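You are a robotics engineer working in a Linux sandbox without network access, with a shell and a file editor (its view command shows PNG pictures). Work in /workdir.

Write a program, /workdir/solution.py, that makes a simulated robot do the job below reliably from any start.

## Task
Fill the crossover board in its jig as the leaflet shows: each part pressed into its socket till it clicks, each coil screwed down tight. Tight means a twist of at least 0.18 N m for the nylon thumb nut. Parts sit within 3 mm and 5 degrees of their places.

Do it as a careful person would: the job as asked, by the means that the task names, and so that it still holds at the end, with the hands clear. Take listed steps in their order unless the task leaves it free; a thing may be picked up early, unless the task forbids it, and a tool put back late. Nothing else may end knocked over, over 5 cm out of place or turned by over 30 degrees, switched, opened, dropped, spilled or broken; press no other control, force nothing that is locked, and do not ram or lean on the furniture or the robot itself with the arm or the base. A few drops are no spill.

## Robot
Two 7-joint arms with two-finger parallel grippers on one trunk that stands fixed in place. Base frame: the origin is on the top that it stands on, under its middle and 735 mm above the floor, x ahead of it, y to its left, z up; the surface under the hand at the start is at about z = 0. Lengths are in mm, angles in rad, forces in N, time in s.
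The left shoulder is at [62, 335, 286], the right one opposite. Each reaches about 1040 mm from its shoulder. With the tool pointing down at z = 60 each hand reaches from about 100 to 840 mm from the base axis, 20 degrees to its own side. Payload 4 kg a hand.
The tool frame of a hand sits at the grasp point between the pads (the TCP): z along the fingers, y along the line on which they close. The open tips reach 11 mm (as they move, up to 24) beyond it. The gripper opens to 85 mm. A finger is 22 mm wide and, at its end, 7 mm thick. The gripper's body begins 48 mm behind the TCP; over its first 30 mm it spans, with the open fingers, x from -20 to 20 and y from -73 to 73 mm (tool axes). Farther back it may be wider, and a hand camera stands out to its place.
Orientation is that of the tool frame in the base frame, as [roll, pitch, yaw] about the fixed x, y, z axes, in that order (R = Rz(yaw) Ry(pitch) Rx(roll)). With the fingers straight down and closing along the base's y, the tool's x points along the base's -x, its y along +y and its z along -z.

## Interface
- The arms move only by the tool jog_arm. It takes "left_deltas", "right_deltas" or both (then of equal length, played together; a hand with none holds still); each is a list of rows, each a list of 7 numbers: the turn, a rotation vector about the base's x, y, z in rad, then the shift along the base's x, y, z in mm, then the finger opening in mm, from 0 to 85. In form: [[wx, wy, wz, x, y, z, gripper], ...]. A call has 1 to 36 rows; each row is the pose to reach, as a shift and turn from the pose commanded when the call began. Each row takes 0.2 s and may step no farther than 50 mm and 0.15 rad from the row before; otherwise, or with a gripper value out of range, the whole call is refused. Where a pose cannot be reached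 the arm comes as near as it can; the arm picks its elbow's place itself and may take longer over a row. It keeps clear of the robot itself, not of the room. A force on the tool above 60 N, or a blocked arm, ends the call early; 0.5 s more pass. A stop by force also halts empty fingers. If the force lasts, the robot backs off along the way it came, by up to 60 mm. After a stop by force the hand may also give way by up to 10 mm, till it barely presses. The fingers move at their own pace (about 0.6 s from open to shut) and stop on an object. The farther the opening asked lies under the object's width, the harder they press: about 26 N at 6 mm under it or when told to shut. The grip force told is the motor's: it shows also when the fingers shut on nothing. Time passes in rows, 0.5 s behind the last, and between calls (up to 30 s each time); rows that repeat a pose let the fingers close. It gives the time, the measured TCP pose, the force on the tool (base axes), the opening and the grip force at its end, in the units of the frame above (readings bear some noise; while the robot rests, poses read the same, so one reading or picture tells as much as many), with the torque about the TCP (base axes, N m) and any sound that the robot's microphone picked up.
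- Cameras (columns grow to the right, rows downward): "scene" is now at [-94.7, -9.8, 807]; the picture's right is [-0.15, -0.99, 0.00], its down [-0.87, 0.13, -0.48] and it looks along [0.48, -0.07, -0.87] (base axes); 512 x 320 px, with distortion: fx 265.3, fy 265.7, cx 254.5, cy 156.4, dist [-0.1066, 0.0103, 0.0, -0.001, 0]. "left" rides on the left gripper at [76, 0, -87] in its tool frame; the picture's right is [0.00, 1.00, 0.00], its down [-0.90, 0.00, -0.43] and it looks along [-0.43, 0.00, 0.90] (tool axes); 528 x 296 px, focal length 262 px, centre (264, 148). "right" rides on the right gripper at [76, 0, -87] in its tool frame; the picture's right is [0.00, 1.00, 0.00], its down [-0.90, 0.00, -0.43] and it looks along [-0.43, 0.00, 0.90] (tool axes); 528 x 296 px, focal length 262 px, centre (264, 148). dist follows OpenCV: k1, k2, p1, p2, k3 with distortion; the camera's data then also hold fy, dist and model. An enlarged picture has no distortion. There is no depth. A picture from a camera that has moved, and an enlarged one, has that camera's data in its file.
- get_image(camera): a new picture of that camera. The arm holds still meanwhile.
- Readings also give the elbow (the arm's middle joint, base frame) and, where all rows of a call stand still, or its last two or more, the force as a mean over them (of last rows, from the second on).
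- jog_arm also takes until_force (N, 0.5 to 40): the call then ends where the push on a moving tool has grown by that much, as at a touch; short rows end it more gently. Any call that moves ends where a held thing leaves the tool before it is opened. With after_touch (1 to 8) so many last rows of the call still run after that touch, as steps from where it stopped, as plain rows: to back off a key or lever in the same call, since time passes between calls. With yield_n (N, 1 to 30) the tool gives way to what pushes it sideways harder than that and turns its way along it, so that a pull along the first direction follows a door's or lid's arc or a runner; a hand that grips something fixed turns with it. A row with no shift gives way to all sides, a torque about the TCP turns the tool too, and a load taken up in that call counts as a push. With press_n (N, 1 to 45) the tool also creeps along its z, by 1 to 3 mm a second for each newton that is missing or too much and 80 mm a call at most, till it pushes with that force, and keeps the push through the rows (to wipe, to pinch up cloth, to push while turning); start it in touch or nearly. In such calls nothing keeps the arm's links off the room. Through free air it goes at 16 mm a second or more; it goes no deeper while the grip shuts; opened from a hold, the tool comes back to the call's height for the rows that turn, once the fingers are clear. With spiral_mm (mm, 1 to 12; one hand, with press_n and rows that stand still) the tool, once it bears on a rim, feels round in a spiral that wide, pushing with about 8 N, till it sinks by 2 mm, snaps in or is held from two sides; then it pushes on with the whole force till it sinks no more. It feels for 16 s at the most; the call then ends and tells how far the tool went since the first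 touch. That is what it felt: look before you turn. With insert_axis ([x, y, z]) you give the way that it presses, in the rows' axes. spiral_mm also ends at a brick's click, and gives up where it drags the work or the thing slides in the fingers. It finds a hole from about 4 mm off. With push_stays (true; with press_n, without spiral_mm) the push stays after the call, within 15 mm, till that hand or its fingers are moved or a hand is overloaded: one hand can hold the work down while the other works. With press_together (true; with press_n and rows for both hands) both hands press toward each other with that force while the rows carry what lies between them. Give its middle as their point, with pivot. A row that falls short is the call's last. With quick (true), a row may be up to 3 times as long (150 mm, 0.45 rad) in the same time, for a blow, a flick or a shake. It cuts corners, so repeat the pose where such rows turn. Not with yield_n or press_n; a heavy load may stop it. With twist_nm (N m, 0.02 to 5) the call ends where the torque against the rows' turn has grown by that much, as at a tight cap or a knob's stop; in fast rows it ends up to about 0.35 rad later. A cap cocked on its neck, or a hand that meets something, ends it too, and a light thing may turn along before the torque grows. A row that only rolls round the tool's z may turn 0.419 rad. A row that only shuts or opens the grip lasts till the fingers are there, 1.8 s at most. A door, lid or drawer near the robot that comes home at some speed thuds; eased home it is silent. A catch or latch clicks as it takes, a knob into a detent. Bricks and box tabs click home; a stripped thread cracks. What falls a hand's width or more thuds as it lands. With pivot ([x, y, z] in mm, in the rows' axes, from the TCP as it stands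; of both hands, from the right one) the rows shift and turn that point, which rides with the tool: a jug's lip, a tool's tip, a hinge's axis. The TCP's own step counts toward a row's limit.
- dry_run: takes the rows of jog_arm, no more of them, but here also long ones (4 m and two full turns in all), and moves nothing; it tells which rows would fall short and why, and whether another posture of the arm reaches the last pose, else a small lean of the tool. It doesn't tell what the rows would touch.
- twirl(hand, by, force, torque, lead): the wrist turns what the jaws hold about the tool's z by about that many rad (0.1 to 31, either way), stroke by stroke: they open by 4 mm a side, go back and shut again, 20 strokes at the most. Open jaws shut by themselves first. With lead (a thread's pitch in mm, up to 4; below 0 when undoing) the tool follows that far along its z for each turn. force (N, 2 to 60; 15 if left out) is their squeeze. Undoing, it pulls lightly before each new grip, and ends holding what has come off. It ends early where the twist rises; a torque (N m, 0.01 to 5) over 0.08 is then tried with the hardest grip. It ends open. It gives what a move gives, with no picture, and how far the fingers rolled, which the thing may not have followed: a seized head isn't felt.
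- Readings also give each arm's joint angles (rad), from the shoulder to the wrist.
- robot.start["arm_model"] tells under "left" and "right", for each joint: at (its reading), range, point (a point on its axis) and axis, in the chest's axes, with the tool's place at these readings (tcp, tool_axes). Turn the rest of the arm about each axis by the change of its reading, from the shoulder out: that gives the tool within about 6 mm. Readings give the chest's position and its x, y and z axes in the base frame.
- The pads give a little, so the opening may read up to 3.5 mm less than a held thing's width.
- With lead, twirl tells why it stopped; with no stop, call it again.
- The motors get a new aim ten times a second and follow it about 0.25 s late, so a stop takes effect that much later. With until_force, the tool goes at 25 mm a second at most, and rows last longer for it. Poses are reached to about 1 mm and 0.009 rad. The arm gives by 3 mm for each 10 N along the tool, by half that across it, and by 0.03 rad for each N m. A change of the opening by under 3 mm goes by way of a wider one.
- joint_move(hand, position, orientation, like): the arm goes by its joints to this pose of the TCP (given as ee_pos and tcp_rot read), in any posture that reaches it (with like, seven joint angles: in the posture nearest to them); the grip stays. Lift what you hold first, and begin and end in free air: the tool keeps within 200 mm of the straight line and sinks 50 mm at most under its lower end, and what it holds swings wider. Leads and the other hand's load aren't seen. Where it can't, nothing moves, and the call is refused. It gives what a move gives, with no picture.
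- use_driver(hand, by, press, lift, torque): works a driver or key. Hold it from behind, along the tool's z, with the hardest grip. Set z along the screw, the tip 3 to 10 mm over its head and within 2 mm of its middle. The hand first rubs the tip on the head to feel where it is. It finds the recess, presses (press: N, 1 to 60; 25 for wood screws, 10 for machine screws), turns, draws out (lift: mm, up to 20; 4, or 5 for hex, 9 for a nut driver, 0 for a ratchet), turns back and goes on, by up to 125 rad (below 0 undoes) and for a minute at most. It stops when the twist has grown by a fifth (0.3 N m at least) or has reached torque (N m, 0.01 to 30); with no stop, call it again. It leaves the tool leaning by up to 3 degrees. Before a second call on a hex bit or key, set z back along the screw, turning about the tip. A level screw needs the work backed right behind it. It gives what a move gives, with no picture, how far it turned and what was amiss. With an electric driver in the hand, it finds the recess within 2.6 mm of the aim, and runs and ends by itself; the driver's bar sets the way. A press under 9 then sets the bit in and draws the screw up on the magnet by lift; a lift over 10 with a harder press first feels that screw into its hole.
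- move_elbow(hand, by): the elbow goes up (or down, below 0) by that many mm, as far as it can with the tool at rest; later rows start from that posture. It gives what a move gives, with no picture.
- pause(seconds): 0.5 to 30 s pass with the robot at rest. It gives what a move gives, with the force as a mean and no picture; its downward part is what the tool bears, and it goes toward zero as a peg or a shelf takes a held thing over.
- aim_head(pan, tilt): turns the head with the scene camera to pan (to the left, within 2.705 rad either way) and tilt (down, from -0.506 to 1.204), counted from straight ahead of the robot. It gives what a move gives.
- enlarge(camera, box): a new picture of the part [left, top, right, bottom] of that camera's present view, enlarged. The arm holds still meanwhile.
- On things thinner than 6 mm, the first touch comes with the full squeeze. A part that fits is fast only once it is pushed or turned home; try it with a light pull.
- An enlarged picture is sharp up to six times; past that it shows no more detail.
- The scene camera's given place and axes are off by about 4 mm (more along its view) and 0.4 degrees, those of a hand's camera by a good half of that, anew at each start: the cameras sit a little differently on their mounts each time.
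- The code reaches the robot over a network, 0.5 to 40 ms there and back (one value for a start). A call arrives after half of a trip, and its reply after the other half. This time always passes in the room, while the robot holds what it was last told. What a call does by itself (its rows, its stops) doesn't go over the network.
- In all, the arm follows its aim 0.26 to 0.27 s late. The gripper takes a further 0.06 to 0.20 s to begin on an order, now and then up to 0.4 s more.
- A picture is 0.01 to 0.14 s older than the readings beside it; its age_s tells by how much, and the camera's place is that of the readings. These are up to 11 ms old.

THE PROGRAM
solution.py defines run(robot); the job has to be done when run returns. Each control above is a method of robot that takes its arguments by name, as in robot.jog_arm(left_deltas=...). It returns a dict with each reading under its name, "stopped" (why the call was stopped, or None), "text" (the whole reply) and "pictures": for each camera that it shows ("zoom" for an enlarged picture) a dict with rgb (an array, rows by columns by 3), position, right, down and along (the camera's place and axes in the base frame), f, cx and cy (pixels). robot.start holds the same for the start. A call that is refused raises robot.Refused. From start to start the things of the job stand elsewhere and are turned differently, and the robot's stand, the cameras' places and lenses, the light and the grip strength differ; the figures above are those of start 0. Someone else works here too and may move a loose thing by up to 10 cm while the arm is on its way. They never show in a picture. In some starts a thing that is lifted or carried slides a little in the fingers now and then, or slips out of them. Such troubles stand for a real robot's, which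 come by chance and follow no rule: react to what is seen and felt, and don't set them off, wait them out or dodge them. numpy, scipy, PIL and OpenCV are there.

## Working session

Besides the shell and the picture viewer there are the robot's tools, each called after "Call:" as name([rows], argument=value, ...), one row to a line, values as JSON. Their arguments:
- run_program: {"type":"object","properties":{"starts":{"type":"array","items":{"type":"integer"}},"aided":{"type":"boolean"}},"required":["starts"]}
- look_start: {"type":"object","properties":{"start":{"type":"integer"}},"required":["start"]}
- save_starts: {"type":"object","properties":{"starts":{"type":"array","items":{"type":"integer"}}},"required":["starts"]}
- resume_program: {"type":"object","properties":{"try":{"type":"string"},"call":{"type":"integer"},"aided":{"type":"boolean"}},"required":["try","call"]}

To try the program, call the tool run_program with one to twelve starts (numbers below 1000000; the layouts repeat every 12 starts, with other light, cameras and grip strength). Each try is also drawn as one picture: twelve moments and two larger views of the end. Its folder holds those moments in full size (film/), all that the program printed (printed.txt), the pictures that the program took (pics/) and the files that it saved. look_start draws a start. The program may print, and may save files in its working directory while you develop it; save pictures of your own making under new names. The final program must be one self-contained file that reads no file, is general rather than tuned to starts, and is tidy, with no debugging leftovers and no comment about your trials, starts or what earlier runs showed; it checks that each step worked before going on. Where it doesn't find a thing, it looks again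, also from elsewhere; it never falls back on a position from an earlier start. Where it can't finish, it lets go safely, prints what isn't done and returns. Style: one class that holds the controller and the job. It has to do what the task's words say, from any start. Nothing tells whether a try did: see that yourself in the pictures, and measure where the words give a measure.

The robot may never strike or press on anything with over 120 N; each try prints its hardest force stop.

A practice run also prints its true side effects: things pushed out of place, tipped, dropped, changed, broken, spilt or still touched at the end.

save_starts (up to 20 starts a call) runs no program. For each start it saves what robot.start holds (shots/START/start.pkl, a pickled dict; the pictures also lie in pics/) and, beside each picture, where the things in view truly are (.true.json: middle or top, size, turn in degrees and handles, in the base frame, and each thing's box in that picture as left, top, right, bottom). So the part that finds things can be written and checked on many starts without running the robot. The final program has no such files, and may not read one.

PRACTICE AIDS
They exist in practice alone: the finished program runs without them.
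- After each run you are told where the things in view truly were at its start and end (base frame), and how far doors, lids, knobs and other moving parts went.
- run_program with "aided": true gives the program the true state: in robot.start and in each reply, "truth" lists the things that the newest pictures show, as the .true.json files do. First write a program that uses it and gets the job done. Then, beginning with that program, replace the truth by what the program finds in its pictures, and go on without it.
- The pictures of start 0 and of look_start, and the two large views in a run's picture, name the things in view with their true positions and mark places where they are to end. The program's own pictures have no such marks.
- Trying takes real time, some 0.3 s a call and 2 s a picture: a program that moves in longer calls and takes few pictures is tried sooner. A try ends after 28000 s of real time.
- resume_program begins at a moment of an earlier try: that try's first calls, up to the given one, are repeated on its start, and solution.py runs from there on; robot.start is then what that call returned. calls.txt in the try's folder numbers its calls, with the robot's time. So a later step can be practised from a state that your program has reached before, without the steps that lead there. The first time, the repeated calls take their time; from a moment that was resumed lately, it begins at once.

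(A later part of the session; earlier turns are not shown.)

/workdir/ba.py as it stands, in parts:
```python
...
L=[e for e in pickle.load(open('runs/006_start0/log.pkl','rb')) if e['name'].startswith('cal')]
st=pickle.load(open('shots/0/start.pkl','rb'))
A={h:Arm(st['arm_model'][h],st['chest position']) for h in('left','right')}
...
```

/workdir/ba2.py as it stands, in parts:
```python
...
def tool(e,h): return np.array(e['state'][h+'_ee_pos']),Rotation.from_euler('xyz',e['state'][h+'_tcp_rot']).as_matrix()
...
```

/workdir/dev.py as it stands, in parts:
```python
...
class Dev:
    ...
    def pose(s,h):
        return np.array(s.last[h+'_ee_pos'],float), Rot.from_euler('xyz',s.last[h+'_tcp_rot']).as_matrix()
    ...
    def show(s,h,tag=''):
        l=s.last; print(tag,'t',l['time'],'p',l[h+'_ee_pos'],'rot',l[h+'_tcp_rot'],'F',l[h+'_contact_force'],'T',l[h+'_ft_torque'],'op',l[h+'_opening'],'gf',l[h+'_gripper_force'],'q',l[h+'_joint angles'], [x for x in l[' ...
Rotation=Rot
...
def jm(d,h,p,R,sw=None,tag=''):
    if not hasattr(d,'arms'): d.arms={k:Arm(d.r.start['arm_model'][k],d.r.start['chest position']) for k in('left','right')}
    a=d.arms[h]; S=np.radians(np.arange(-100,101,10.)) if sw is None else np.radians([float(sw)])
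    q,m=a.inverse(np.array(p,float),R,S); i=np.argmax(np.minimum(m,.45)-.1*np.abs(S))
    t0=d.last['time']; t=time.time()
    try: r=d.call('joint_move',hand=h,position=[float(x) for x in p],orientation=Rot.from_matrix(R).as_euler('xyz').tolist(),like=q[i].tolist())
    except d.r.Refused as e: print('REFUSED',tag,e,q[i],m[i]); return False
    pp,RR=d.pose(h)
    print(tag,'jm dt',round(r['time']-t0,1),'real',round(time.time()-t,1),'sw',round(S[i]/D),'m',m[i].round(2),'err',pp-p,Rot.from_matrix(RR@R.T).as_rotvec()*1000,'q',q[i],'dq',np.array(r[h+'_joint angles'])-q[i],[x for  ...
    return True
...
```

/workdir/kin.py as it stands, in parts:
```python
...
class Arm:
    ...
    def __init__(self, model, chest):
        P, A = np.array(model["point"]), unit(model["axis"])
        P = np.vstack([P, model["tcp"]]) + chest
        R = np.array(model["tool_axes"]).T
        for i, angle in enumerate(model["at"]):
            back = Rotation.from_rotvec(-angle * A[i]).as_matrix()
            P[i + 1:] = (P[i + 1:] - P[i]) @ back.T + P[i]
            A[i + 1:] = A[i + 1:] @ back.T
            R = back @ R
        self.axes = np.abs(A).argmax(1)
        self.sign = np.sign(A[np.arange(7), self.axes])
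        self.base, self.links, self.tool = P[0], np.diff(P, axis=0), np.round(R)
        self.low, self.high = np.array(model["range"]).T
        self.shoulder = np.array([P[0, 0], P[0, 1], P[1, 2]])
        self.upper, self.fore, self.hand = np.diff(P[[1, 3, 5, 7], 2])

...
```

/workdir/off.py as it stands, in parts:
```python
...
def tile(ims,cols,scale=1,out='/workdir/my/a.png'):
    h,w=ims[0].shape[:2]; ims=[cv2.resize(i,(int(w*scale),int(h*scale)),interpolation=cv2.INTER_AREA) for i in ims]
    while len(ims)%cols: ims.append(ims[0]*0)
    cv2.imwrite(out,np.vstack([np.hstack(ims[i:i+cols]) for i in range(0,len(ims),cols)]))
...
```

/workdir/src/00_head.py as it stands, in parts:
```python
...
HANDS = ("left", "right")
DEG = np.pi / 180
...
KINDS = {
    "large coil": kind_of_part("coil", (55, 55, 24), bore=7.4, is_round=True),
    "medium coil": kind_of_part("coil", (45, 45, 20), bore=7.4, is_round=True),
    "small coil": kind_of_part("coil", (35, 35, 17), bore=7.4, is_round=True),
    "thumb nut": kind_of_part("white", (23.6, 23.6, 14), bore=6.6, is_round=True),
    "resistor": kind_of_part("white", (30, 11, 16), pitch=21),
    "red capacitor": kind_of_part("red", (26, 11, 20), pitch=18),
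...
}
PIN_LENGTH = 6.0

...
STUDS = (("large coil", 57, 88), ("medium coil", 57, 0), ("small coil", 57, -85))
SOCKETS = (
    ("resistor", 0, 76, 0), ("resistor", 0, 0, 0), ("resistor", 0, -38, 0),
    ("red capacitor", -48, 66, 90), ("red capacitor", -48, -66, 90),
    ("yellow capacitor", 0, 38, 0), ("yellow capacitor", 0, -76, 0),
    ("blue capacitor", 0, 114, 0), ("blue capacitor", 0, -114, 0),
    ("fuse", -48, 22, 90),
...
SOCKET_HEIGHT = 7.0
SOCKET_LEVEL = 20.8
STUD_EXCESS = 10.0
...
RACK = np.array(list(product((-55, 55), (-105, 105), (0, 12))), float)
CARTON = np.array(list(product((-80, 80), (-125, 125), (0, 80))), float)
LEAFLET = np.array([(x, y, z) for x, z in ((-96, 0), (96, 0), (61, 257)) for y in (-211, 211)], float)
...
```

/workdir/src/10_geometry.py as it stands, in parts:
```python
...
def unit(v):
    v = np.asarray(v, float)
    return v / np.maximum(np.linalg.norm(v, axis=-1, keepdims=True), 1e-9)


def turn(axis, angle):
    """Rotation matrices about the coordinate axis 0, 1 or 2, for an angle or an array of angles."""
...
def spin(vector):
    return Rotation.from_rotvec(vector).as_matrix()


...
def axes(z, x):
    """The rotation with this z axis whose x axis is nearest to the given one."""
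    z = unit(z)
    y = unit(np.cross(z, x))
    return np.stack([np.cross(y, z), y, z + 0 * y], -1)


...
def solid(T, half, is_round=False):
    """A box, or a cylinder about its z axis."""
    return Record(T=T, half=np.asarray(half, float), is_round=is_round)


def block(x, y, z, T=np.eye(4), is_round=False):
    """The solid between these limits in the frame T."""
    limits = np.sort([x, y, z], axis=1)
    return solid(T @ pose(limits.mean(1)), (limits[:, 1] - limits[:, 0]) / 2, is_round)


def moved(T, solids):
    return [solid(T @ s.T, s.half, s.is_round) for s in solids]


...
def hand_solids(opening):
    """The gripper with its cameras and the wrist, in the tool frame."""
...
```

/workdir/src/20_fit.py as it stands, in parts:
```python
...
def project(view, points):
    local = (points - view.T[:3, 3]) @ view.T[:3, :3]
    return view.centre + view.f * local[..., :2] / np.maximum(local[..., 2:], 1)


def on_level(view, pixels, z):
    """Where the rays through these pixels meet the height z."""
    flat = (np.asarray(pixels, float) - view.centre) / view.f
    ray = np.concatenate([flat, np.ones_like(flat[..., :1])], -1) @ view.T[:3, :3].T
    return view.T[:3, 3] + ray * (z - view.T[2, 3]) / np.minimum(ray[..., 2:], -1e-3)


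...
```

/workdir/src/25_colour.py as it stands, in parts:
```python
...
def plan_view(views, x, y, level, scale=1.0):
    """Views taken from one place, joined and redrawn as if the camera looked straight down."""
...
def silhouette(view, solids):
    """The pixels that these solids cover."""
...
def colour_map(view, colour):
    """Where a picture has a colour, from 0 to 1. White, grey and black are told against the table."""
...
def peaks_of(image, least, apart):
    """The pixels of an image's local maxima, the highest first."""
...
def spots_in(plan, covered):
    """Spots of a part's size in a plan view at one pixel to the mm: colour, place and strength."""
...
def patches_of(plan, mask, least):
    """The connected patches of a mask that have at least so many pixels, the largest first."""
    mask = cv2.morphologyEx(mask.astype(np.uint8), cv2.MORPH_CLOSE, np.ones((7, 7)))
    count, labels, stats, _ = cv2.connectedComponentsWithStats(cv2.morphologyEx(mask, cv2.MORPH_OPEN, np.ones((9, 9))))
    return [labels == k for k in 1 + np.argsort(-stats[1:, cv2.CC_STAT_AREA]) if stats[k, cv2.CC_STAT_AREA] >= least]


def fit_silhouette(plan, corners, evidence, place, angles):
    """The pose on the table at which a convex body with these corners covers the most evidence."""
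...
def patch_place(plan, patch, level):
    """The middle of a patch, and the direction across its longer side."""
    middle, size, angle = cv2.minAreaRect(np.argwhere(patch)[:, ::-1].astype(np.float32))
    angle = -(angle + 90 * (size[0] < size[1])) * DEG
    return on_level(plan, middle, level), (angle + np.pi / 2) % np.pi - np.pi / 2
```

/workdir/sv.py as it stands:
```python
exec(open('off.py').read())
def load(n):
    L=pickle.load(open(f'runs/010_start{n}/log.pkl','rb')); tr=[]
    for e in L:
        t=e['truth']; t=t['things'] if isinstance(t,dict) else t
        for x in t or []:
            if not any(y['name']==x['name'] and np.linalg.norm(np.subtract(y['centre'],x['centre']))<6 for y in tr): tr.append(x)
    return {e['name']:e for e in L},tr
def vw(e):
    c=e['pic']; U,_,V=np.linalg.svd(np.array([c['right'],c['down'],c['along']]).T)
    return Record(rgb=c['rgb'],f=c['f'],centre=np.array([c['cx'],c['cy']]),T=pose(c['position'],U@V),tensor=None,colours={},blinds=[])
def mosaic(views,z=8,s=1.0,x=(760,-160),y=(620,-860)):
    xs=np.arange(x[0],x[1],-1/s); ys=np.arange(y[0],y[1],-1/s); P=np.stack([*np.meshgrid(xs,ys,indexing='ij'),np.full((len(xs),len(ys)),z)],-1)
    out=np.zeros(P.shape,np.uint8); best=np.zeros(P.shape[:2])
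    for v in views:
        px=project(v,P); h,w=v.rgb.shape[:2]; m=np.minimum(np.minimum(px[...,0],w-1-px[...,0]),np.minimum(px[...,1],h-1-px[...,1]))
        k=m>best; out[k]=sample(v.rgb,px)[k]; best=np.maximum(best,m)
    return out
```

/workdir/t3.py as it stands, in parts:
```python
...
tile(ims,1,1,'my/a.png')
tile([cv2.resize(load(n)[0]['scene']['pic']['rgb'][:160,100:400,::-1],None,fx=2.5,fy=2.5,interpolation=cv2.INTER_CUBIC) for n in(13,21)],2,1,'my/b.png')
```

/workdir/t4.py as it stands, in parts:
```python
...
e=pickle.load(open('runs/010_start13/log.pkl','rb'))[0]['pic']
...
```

```bash
cd /workdir; cat > src/15_arm.py <<'EOF'


# ---------------------------------------------------------------- the arms

def arm_of(model, chest):
    """An arm's links and axes with all joints at zero."""
    P, A = np.vstack([model["point"], model["tcp"]]) + chest, unit(model["axis"])
    R = np.array(model["tool_axes"]).T
    for i, angle in enumerate(model["at"]):
        back = spin(-angle * A[i])
        P[i + 1:], A[i + 1:], R = (P[i + 1:] - P[i]) @ back.T + P[i], A[i + 1:] @ back.T, back @ R
    axis = np.abs(A).argmax(1)
    low, high = np.array(model["range"]).T
    upper, fore, hand = np.diff(P[[1, 3, 5, 7], 2])
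    return Record(axis=axis, sign=np.sign(A[np.arange(7), axis]), base=P[0], links=np.diff(P, axis=0), tool=np.round(R),
                  low=low, high=high, shoulder=np.r_[P[0, :2], P[1, 2]], upper=upper, fore=fore, hand=hand)


def forward(arm, q):
    """The places of the joints (.., 7, 3) and the tool's pose."""
    R, places = np.eye(3), [np.broadcast_to(arm.base, q.shape[:-1] + (3,))]
    for i in range(7):
        R = R @ turn(arm.axis[i], arm.sign[i] * q[..., i])
        places.append(places[-1] + R @ arm.links[i])
    return np.stack(places[:-1], -2), pose(places[-1], R @ arm.tool)


def ball_joint(R, side):
    return np.stack([np.arctan2(side * R[..., 1, 2], side * R[..., 0, 2]), side * np.arccos(np.clip(R[..., 2, 2], -1, 1)),
                     np.arctan2(side * R[..., 2, 1], -side * R[..., 2, 0])], -1)


def backward(arm, T, swivel, wrist_side):
    """Joint angles for tool poses, elbow swivels and wrist sides (broadcast), and their room to the limits."""
    wrist = T[..., :3, 3] - arm.hand * T[..., :3, 2]
    aim, a, b = wrist - arm.shoulder + np.zeros(np.shape(swivel * wrist_side) + (3,)), arm.upper, arm.fore
    for _ in range(3):
        way = unit(aim)
        bend = np.arccos(np.clip(((aim * aim).sum(-1) - a * a - b * b) / (2 * a * b), -1, 1))
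        up = unit(Z - way * way[..., 2:])
        out = up * np.cos(swivel)[..., None] + np.cross(way, up) * np.sin(swivel)[..., None]
        lift = np.arctan2(b * np.sin(bend), a + b * np.cos(bend))[..., None]
        z, y = way * np.cos(lift) + out * np.sin(lift), np.cross(out, way)
        upper = np.stack([np.cross(y, z), y, z], -1)
        rest = np.swapaxes(upper @ turn(1, bend), -1, -2) @ T[..., :3, :3] @ arm.tool.T
        q = np.concatenate([ball_joint(upper, 1), bend[..., None], ball_joint(rest, wrist_side)], -1) * arm.sign
        miss = wrist - forward(arm, q)[0][..., 5, :]
        aim = aim + miss
    room = np.minimum(q - arm.low, arm.high - q)
    room[..., 3] = np.minimum(3 * (arm.high[3] - q[..., 3]), q[..., 3] - 0.15)
    return q, np.where(np.linalg.norm(miss, axis=-1) < 4, room.min(-1), -1.0)


def posture(arm, T):
    """The best joint angles for tool poses, and their strain: 0 at ease, over 2 hardly to be held, infinite out of reach."""
    swivels, sides = np.array([-50, -25, 0, 25, 50] * 2) * DEG, np.repeat([1, -1], 5)
    q, room = backward(arm, T[..., None, :, :], swivels, sides)
    strain = 6 * np.maximum(0.65 - room, 0) ** 2 + 3 * np.maximum(0.35 - np.abs(q[..., 5]), 0) + 0.7 * (sides < 0)
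    strain = np.where(room > 0.1, strain, 6)
    rough = np.stack([np.r_[0, 0, 1, 2, 3], np.r_[1, 2, 3, 4, 4]])
    rough = np.hstack([rough, rough + 5])
    strain = np.where(room > 0.1, 0.7 * strain + 0.15 * strain[..., rough].sum(-2) + 0.8 * swivels ** 2, np.inf)
    best = strain.argmin(-1)[..., None]
    return np.take_along_axis(q, best[..., None], -2)[..., 0, :], np.take_along_axis(strain, best, -1)[..., 0]


def limb_points(places):
    """Points along the upper arm and the forearm."""
    share = np.linspace(0, 1, 7)[:, None]
    return np.concatenate([places[..., [a], :] * (1 - share) + places[..., [b], :] * share for a, b in ((1, 3), (3, 5))], -2)[..., 2:, :]


def limb_solids(places):
    """The upper arm and the forearm."""
    return [solid(pose((a + b) / 2, axes(b - a, (0.6, 0.7, 0.4))), (LIMB_RADIUS, LIMB_RADIUS, np.linalg.norm(b - a) / 2 + 45), True)
            for a, b in (places[[1, 3]], places[[3, 5]])]


def trunk_solids(arms):
    """What stands still of the robot: its pole, with foot and plate, and the arms' bases."""
    return [block((-49, 49), (-49, 49), (0, 42), is_round=True), block((-25, 57), (-26, 26), (55, 92)),
            block((-24, 24), (-24, 24), (0, 760), is_round=True), block((-170, -20), (-70, 70), (700, 900))] + [
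        block((-49, 49), (-49, 49), (0, arm.shoulder[2] + 45), pose(arm.shoulder * [1, 1, 0]), True) for arm in arms]
EOF
cat > src/27_scene.py <<'EOF'


# ---------------------------------------------------------------- the board and what stands round it

def board_solids(T):
    """The board with its sockets and studs, and the cleats of its jig."""
    floor, face = -SOCKET_LEVEL, -SOCKET_HEIGHT
    solids = [block((-74, 94), (-139, 139), (floor, face), T)]
    for (outer, inward), side in product(((-87, 1), (107, -1)), (1, -1)):
        solids += [block((outer, outer + 40 * inward), (139 * side, 152 * side), (floor, floor + 9), T),
                   block((outer, outer + 13 * inward), (112 * side, 152 * side), (floor, floor + 9), T)]
    for name, x, y, angle in SOCKETS:
        length, width = KINDS[name].pitch / 2 + 4.5, KINDS[name].half[1].clip(4, 6)
        solids.append(block((-length, length), (-width, width), (face, 0), T @ pose((x, y, 0), turn(2, angle * DEG))))
    for name, x, y in STUDS:
        solids.append(block((x - 3, x + 3), (y - 3, y + 3), (face, face + 2 * KINDS[name].half[2] + STUD_EXCESS), T, True))
    return solids


def body_solid(corners, T):
    return block(*np.stack([corners.min(0), corners.max(0)], 1), T)


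def leaflet_solids(T):
    """The two leaves of the tent that the leaflet forms."""
    front, back, ridge = LEAFLET[::2]
    return [solid(T @ pose((foot + ridge) * [0.5, 0, 0.5], axes(ridge - foot, X)), (3, -foot[1], np.linalg.norm(ridge - foot) / 2))
            for foot in (front, back)]


def find_board(plan):
    """The board's rough pose, or None."""
    teal = colour_map(plan, "teal")
    for patch in patches_of(plan, teal > 0.5, 25000):
        middle, angle = patch_place(plan, patch, SOCKET_LEVEL - SOCKET_HEIGHT)
        corners = np.array(list(product((-70, 90), (-135, 135), [-SOCKET_HEIGHT])), float)
        return fit_silhouette(plan, corners, 2 * np.float32(patch) - 1, middle + [-10, 0, SOCKET_HEIGHT], [angle])
    return None


def find_leaflet(plan, covered, floor):
    """The leaflet's pose, or None: it is the large bright patch beyond the board."""
    value = plan.rgb.min(-1)
    free = plan.seen & ~covered
    bright = (value > np.sqrt(np.prod(np.percentile(value[free], (55, 98))))) & free
    bright = cv2.morphologyEx(bright.astype(np.uint8), cv2.MORPH_OPEN, np.ones((3, 3)))
    for patch in patches_of(plan, cv2.morphologyEx(bright, cv2.MORPH_CLOSE, np.ones((13, 13))), 25000):
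        rows, columns = np.nonzero(patch)
        if rows.min() < 10:
            filled = cv2.fillConvexPoly(np.zeros(patch.shape, np.float32), cv2.convexHull(np.c_[columns, rows]), 1)
            low = rows > rows.max() - 50
            foot = on_level(plan, (np.mean(np.percentile(columns[low], (1, 99))), rows.max()), floor)
            return fit_silhouette(plan, LEAFLET, (2 * filled - 1) * free, foot + [96, 0, 0], [-0.1, 0.1])
    return None


def find_wooden(plan, covered, floor):
    """The poses of the racks and of the cartons."""
    free = plan.seen & ~covered
    wood = cv2.morphologyEx(colour_map(plan, "wood") * free, cv2.MORPH_CLOSE, np.ones((9, 9)))
    depth = cv2.distanceTransform(np.pad(wood > 0.5, 1).astype(np.uint8), cv2.DIST_L2, 3)[1:-1, 1:-1]
    evidence = (wood - (1 - wood) * (0.3 + 0.7 * colour_map(plan, "table"))) * free
    racks, cartons, taken = [], [], np.zeros(free.shape, bool)
    for u, v in peaks_of(cv2.GaussianBlur(depth, (0, 0), 9), 30, 130):
        corners, found = (CARTON, cartons) if depth[v, u] > 66 else (RACK, racks)
        if taken[v, u]:
            continue
        middle = on_level(plan, (u, v), floor + 0.7 * corners[:, 2].max()) * [1, 1, 0] + floor * Z
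        T = fit_silhouette(plan, corners, evidence, middle, [-0.5, 0, 0.5])
        inside = silhouette(plan, [body_solid(corners, T)])
        ring = (cv2.dilate(inside.astype(np.uint8), np.ones((31, 31))) > 0) & ~inside & free
        if (inside & free).sum() > 0.5 * np.ptp(corners, axis=0)[:2].prod() and wood[inside & free].mean() > 0.8 > 2 * wood[ring].mean():
            found.append(T)
            taken |= inside
    return racks, cartons
EOF
sed -i 's/^PIN_LENGTH = 6.0/PIN_LENGTH = 6.0\nLIMB_RADIUS = 54.0/' src/00_head.py
cat > t6.py <<'EOF'
exec(open('sv.py').read())
import sys
NM={'coil':'black','blue':'blue','resistor':'white','nut':'white','yellow':'yellow','green':'green','red':'red','fuse':'orange','grey':'grey'}
st=pickle.load(open('shots/0/start.pkl','rb')); A={h:arm_of(st['arm_model'][h],st['chest position']) for h in HANDS}
ims=[]
for n in range(12,24):
    E,tr=load(n); t=time.time(); p=plan_view([vw(E[k]) for k in sorted([k for k in E if k[0]=='t'],key=lambda k:abs(int(k[1])-1)+abs(int(k[2])-1))],(-120,780),(-820,480),10)
    body=trunk_solids(A.values())
    for h in HANDS:
        P,T=forward(A[h],np.array(E['scene']['state'][h+'_joint angles'])); body+=limb_solids(P)+moved(T,hand_solids(85))
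    p.blinds=body; cov=silhouette(p,body)
    B=find_board(p); cov|=silhouette(p,board_solids(B)); Lf=find_leaflet(p,cov,0); cov|=silhouette(p,leaflet_solids(Lf))
    R,C=find_wooden(p,cov,0); cov|=silhouette(p,[body_solid(CARTON,c) for c in C])
    cov=cv2.dilate(cov.astype('u1'),np.ones((5,5)))>0
    S=spots_in(p,cov); S=[s for s in S if abs(s.place[1]-B[1,3])<600]
    miss=[]
    for x in tr:
        c=[NM[k] for k in x['name'].split() if k in NM][0]; d=[np.linalg.norm(s.place[:2]-x['centre'][:2]) for s in S]; k=np.argmin(d)
        if d[k]>16 or S[k].colour!=c: miss.append((c,x['centre'][:2],S[k].colour,round(d[k])))
    print(n,round(time.time()-t,1),len(R),len(C),len(S),miss)
    im=p.rgb[:,:,::-1].copy()
    for s in (body,board_solids(B),leaflet_solids(Lf),[body_solid(CARTON,c) for c in C],[body_solid(RACK,c) for c in R]):
        cv2.drawContours(im,cv2.findContours(silhouette(p,s).astype('u1'),0,1)[0],-1,(0,0,255),2)
    for s in S:
        u,v=project(p,s.place).astype(int); cv2.circle(im,(u,v),22,(0,255,0),2); cv2.putText(im,f'{s.colour[:3]}{s.strength*10:.0f}',(u+18,v-10),0,.9,(0,255,255),2)
    ims.append(im)
tile(ims[:6],3,.47); tile(ims[6:],3,.47,'my/b.png')
EOF
python3 t6.py
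```

```text
12 2.4 0 2 16 [('black', [388.0, 143.0], 'grey', 197), ('black', [460.0, 303.0], 'grey', 39), ('black', [428.0, 71.0], 'grey', 245), ('blue', [144.0, -213.0], 'grey', 357), ('white', [225.0, 277.0], 'grey', 276), ('yellow', [202.0, -271.0], 'grey', 310), ('white', [155.0, -81.0], 'grey', 475), ('white', [151.0, -323.0], 'grey', 280), ('yellow', [189.0, 143.0], 'grey', 350), ('blue', [291.0, -328.0], 'grey', 230), ('green', [424.0, -450.0], 'grey', 140), ('red', [387.0, 299.0], 'grey', 112), ('orange', [190.0, -187.0], 'grey', 393), ('grey', [468.0, -132.0], 'black', 297), ('red', [456.0, 193.0], 'grey', 121), ('grey', [221.0, -105.0], 'grey', 463)]
13 2.3 0 1 25 [('black', [436.0, 75.0], 'black', 353), ('black', [375.0, 171.0], 'grey', 284), ('black', [357.0, 271.0], 'grey', 210), ('blue', [582.0, 54.0], 'black', 296), ('white', [190.0, -138.0], 'grey', 400), ('yellow', [431.0, -575.0], 'yellow', 17), ('white', [233.0, 1.0], 'grey', 502), ('white', [458.0, -224.0], 'black', 204), ('yellow', [131.0, -6.0], 'grey', 509), ('blue', [291.0, -334.0], 'black', 233), ('green', [305.0, -641.0], 'yellow', 127), ('red', [137.0, -180.0], 'grey', 342), ('orange', [328.0, -347.0], 'black', 194), ('grey', [33.0, -454.0], 'grey', 51), ('red', [154.0, 60.0], 'grey', 503), ('grey', [462.0, 165.0], 'black', 262)]
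14 2.2 0 1 19 [('black', [105.0, 79.0], 'grey', 420), ('black', [296.0, 390.0], 'grey', 250), ('black', [452.0, -211.0], 'black', 178), ('blue', [150.0, 230.0], 'grey', 344), ('white', [446.0, -10.0], 'grey', 252), ('yellow', [436.0, -272.0], 'black', 134), ('white', [189.0, 288.0], 'grey', 309), ('white', [373.0, -427.0], 'grey', 108), ('yellow', [464.0, 75.0], 'grey', 165), ('blue', [258.0, -534.0], 'grey', 54), ('red', [463.0, 145.0], 'grey', 97), ('orange', [396.0, -355.0], 'black', 129), ('grey', [153.0, -78.0], 'grey', 462), ('red', [408.0, 160.0], 'grey', 115)]
15 2.0 0 2 22 [('black', [91.0, -60.0], 'white', 468), ('black', [-20.0, 125.0], 'black', 581), ('black', [360.0, 108.0], 'black', 310), ('blue', [440.0, 144.0], 'black', 248), ('white', [124.0, -160.0], 'white', 363), ('yellow', [147.0, -283.0], 'white', 241), ('white', [331.0, 339.0], 'black', 175), ('white', [310.0, -609.0], 'white', 124), ('yellow', [261.0, 127.0], 'black', 351), ('blue', [350.0, -352.0], 'white', 178), ('green', [368.0, -487.0], 'grey', 66), ('red', [389.0, -103.0], 'black', 317), ('grey', [104.0, -194.0], 'white', 339), ('red', [385.0, 169.0], 'black', 244), ('grey', [324.0, 243.0], 'black', 226)]
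16 2.1 1 2 14 [('black', [412.0, 164.0], 'black', 295), ('black', [433.0, 272.0], 'black', 193), ('black', [47.0, 134.0], 'black', 584), ('blue', [310.0, 343.0], 'black', 258), ('white', [73.0, 196.0], 'black', 533), ('white', [424.0, 67.0], 'black', 378), ('yellow', [437.0, 4.0], 'black', 386), ('green', [302.0, -283.0], 'black', 265), ('red', [459.0, 55.0], 'black', 379), ('orange', [183.0, -208.0], 'yellow', 359), ('grey', [467.0, -66.0], 'black', 311), ('red', [276.0, 287.0], 'black', 310), ('grey', [436.0, 377.0], 'black', 128), ('white', [144.0, -204.0], 'yellow', 376), ('white', [154.0, -526.0], 'yellow', 140)]
17 2.1 0 1 13 [('black', [303.0, 315.0], 'black', 762), ('black', [399.0, 332.0], 'black', 751), ('black', [414.0, 39.0], 'black', 464), ('blue', [444.0, -149.0], 'black', 279), ('white', [141.0, -79.0], 'grey', 471), ('yellow', [454.0, -434.0], 'white', 68), ('white', [475.0, 227.0], 'black', 633), ('yellow', [149.0, -160.0], 'grey', 394), ('blue', [43.0, -495.0], 'grey', 47), ('green', [382.0, -338.0], 'white', 162), ('red', [184.0, -175.0], 'grey', 390), ('orange', [406.0, -551.0], 'orange', 17), ('grey', [203.0, -256.0], 'grey', 321), ('red', [70.0, 44.0], 'grey', 569), ('grey', [441.0, 118.0], 'black', 533), ('white', [77.0, -437.0], 'grey', 107)]
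18 2.1 0 2 12 [('black', [430.0, 61.0], 'grey', 439), ('black', [448.0, 223.0], 'grey', 326), ('black', [161.0, -137.0], 'orange', 417), ('blue', [351.0, 287.0], 'grey', 395), ('white', [75.0, 125.0], 'grey', 650), ('yellow', [462.0, -430.0], 'black', 71), ('white', [392.0, 145.0], 'grey', 414), ('white', [441.0, -257.0], 'black', 181), ('yellow', [148.0, 236.0], 'grey', 604), ('blue', [365.0, -392.0], 'orange', 106), ('green', [164.0, -221.0], 'grey', 339), ('red', [277.0, 7.0], 'black', 492), ('grey', [290.0, -598.0], 'white', 6), ('red', [431.0, 133.0], 'grey', 390), ('grey', [388.0, 217.0], 'grey', 383)]
19 2.0 0 2 23 [('black', [439.0, 63.0], 'black', 303), ('black', [49.0, 104.0], 'black', 541), ('black', [435.0, 243.0], 'black', 145), ('blue', [119.0, 76.0], 'black', 495), ('white', [456.0, -35.0], 'black', 384), ('yellow', [98.0, -224.0], 'white', 280), ('white', [434.0, 357.0], 'black', 96), ('white', [387.0, -461.0], 'grey', 41), ('yellow', [376.0, 231.0], 'black', 196), ('red', [329.0, 273.0], 'black', 216), ('orange', [468.0, -351.0], 'black', 98), ('grey', [212.0, -281.0], 'white', 276), ('red', [146.0, -50.0], 'white', 461), ('grey', [311.0, 302.0], 'black', 225), ('white', [191.0, -140.0], 'white', 388), ('blue', [150.0, -496.0], 'white', 107)]
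20 1.9 0 2 18 [('black', [434.0, 188.0], 'grey', 245), ('black', [94.0, -42.0], 'grey', 488), ('black', [453.0, -36.0], 'black', 381), ('blue', [86.0, 80.0], 'grey', 539), ('white', [264.0, 283.0], 'grey', 276), ('yellow', [437.0, -272.0], 'black', 163), ('white', [138.0, 6.0], 'grey', 548), ('white', [175.0, -404.0], 'grey', 183), ('yellow', [161.0, 228.0], 'grey', 392), ('blue', [451.0, -415.0], 'black', 73), ('red', [356.0, 209.0], 'grey', 259), ('red', [434.0, 39.0], 'black', 391), ('grey', [193.0, -85.0], 'black', 464), ('white', [165.0, -321.0], 'grey', 245), ('orange', [115.0, -575.0], 'grey', 75)]
21 2.0 1 0 22 [('black', [381.0, 238.0], 'black', 206), ('black', [17.0, 155.0], 'black', 575), ('black', [399.0, -239.0], 'blue', 279), ('blue', [163.0, 230.0], 'black', 413), ('white', [153.0, -39.0], 'blue', 485), ('yellow', [96.0, -270.0], 'grey', 264), ('white', [358.0, -31.0], 'black', 420), ('yellow', [124.0, 78.0], 'black', 509), ('red', [365.0, 118.0], 'black', 294), ('orange', [396.0, -307.0], 'blue', 216), ('grey', [311.0, -600.0], 'blue', 99), ('red', [152.0, -116.0], 'blue', 413), ('grey', [327.0, -35.0], 'black', 439), ('white', [118.0, -400.0], 'grey', 149)]
22 2.2 0 2 17 [('black', [130.0, 7.0], 'grey', 517), ('black', [335.0, 321.0], 'grey', 437), ('black', [411.0, 83.0], 'grey', 423), ('blue', [356.0, 165.0], 'grey', 438), ('white', [180.0, 255.0], 'grey', 594), ('white', [422.0, 220.0], 'grey', 360), ('white', [389.0, -319.0], 'black', 180), ('yellow', [268.0, 321.0], 'grey', 504), ('blue', [459.0, -375.0], 'black', 101), ('green', [337.0, -344.0], 'grey', 182), ('red', [148.0, -145.0], 'grey', 376), ('orange', [396.0, -394.0], 'grey', 127), ('grey', [312.0, -282.0], 'grey', 242), ('red', [380.0, 254.0], 'grey', 395), ('grey', [448.0, 120.0], 'grey',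 372), ('yellow', [128.0, -519.0], 'grey', 82)]
23 2.3 1 0 20 [('black', [256.0, 285.0], 'grey', 246), ('black', [417.0, 261.0], 'grey', 85), ('black', [453.0, 28.0], 'grey', 208), ('blue', [191.0, -230.0], 'grey', 347), ('white', [439.0, -193.0], 'black', 292), ('yellow', [451.0, -331.0], 'black', 159), ('white', [191.0, 44.0], 'grey', 358), ('white', [195.0, -385.0], 'grey', 216), ('yellow', [404.0, -37.0], 'grey', 283), ('blue', [181.0, -274.0], 'grey', 303), ('red', [190.0, -65.0], 'grey', 426), ('grey', [149.0, -368.0], 'grey', 204), ('red', [175.0, -148.0], 'grey', 419), ('grey', [108.0, 188.0], 'grey', 390), ('orange', [207.0, -565.0], 'grey', 143)]
```

View /workdir/my/a.png

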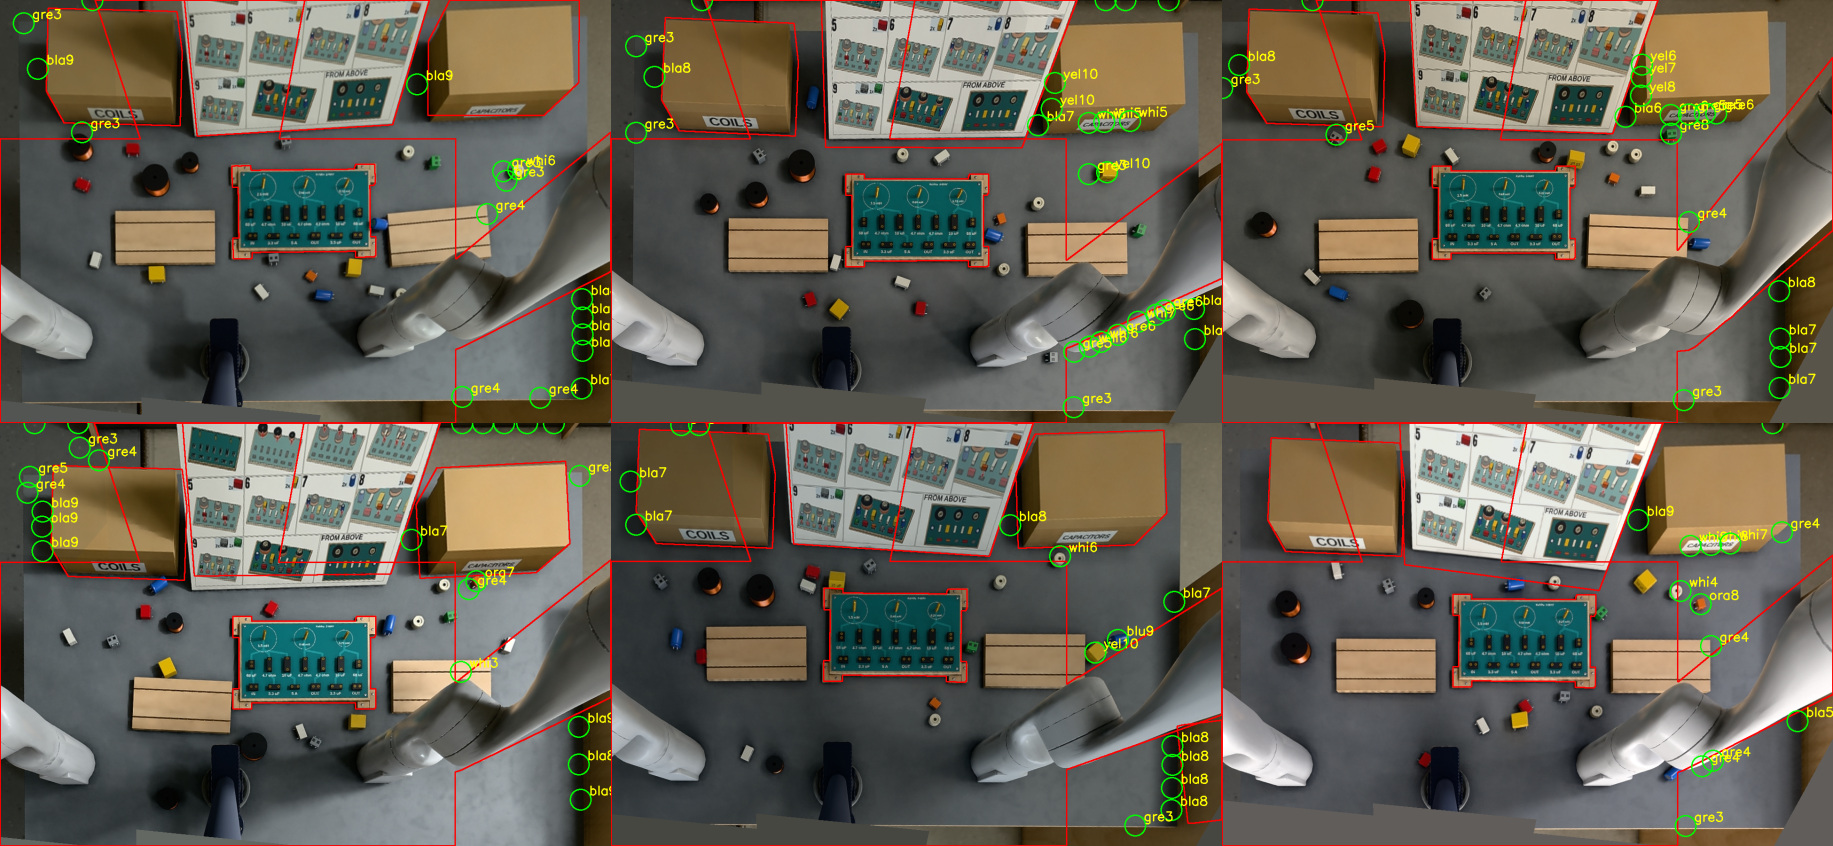

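```bash
cd /workdir; python3 - <<'EOF'
s=open('src/15_arm.py').read()
s=s.replace("block((-24, 24), (-24, 24), (0, 760), is_round=True), block((-170, -20), (-70, 70), (700, 900))]","block((-22, 22), (-22, 22), (0, 680), is_round=True)]")
open('src/15_arm.py','w').write(s)
s=open('t6.py').read()
s=s.replace("miss.append((c,x['centre'][:2],S[k].colour,round(d[k])))","miss+=[] if cov[tuple(project(p,np.array(x['centre'])).astype(int)[::-1])] else [(c,x['centre'][:2],S[k].colour,round(d[k]))]").replace("len(S),miss)","len(S),miss[:4])")
open('t6.py','w').write(s)
EOF
python3 t6.py
```

```text
12 2.4 2 2 63 [('black', [388.0, 143.0], 'black', 25)]
13 2.4 2 2 59 [('yellow', [431.0, -575.0], 'yellow', 17), ('grey', [33.0, -454.0], 'white', 14)]
14 2.6 2 2 57 [('grey', [153.0, -78.0], 'white', 3), ('grey', [479.0, 239.0], 'white', 11)]
15 2.5 2 1 89 [('grey', [104.0, -194.0], 'white', 5), ('grey', [324.0, 243.0], 'white', 9)]
16 2.5 3 2 42 [('grey', [436.0, 377.0], 'white', 4)]
17 2.4 2 1 56 [('yellow', [454.0, -434.0], 'grey', 16), ('orange', [406.0, -551.0], 'orange', 17), ('grey', [203.0, -256.0], 'white', 7)]
18 2.7 2 2 56 [('grey', [290.0, -598.0], 'white', 6), ('grey', [388.0, 217.0], 'white', 5)]
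19 2.4 1 2 67 [('grey', [212.0, -281.0], 'white', 7), ('grey', [311.0, 302.0], 'white', 7)]
20 2.6 2 2 74 [('grey', [431.0, -542.0], 'white', 13), ('grey', [193.0, -85.0], 'white', 9)]
21 2.9 0 2 61 []
22 3.2 2 2 44 [('grey', [312.0, -282.0], 'white', 1)]
23 2.4 1 1 44 [('grey', [108.0, 188.0], 'white', 4)]
```

View /workdir/my/a.png

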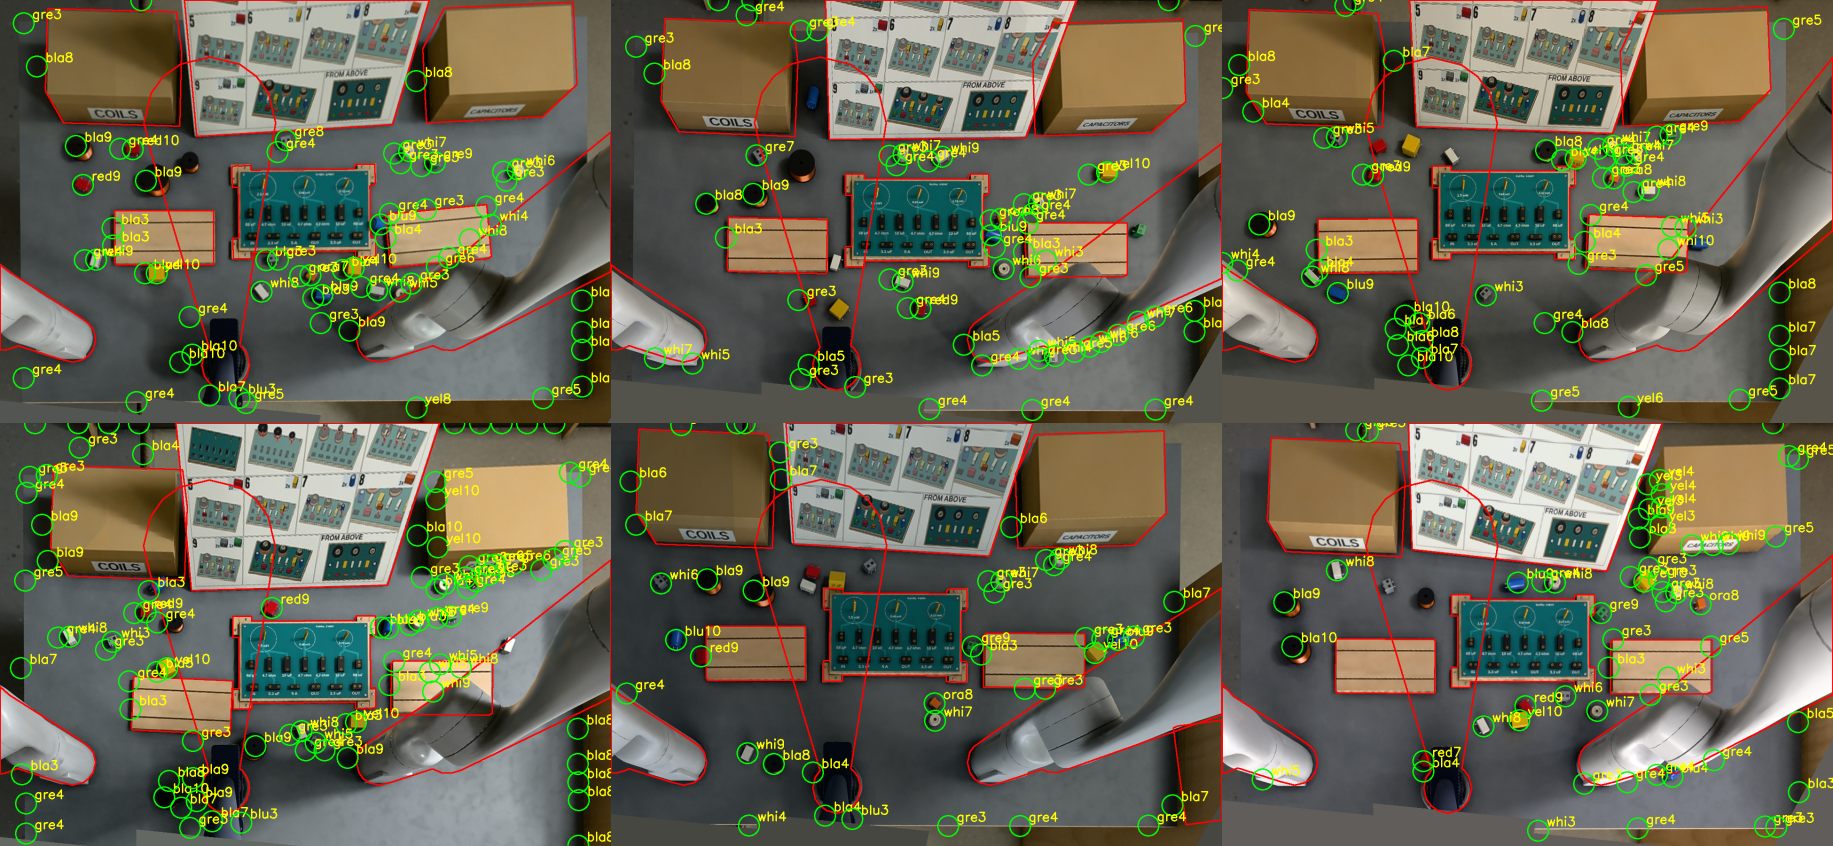

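```bash
cd /workdir; cat > t7.py <<'EOF'
exec(open('sv.py').read())
exec(open('t4.py').read().split('def wire')[1].split('S=[')[0].join(['def wire','']))
st=pickle.load(open('shots/0/start.pkl','rb')); A={h:arm_of(st['arm_model'][h],st['chest position']) for h in HANDS}
E={e['name']:e for e in pickle.load(open('runs/005_start0/log.pkl','rb'))}
ims=[]
for n in('trunk1','trunk2','pole'):
    v=vw(E[n]); print(v.T[:3,3],v.T[:3,2]); k=1.2; im=cv2.resize(v.rgb[:296,:512,::-1],None,fx=k,fy=k)
    m=cv2.resize(silhouette(v,trunk_solids(A.values())).astype('u1')[:296,:512],None,fx=k,fy=k); cv2.drawContours(im,cv2.findContours(m,0,1)[0],-1,(0,0,255),1)
    ims.append(im)
tile(ims,3)
print(A['left'].base,A['left'].links)
EOF
python3 t7.py
```

```text
[376.4 123.4 332.4] [-0.82 -0.25 -0.51]
[376.4 123.4 332.4] [-0.82 -0.25 -0.51]
[-103.7    0.   798.7] [ 0.36  0.   -0.93]
[ 60.1 329.9 157.5] [[  0.05   5.35 128.3 ]
 [ -0.06   6.35 210.36]
 [ -0.03  -6.27 210.37]
 [  0.01  -6.47 208.42]
 [ -0.08  -0.07 105.95]
 [ -0.01  -0.22 167.5 ]
 [ -0.01  -0.02 142.  ]]
```

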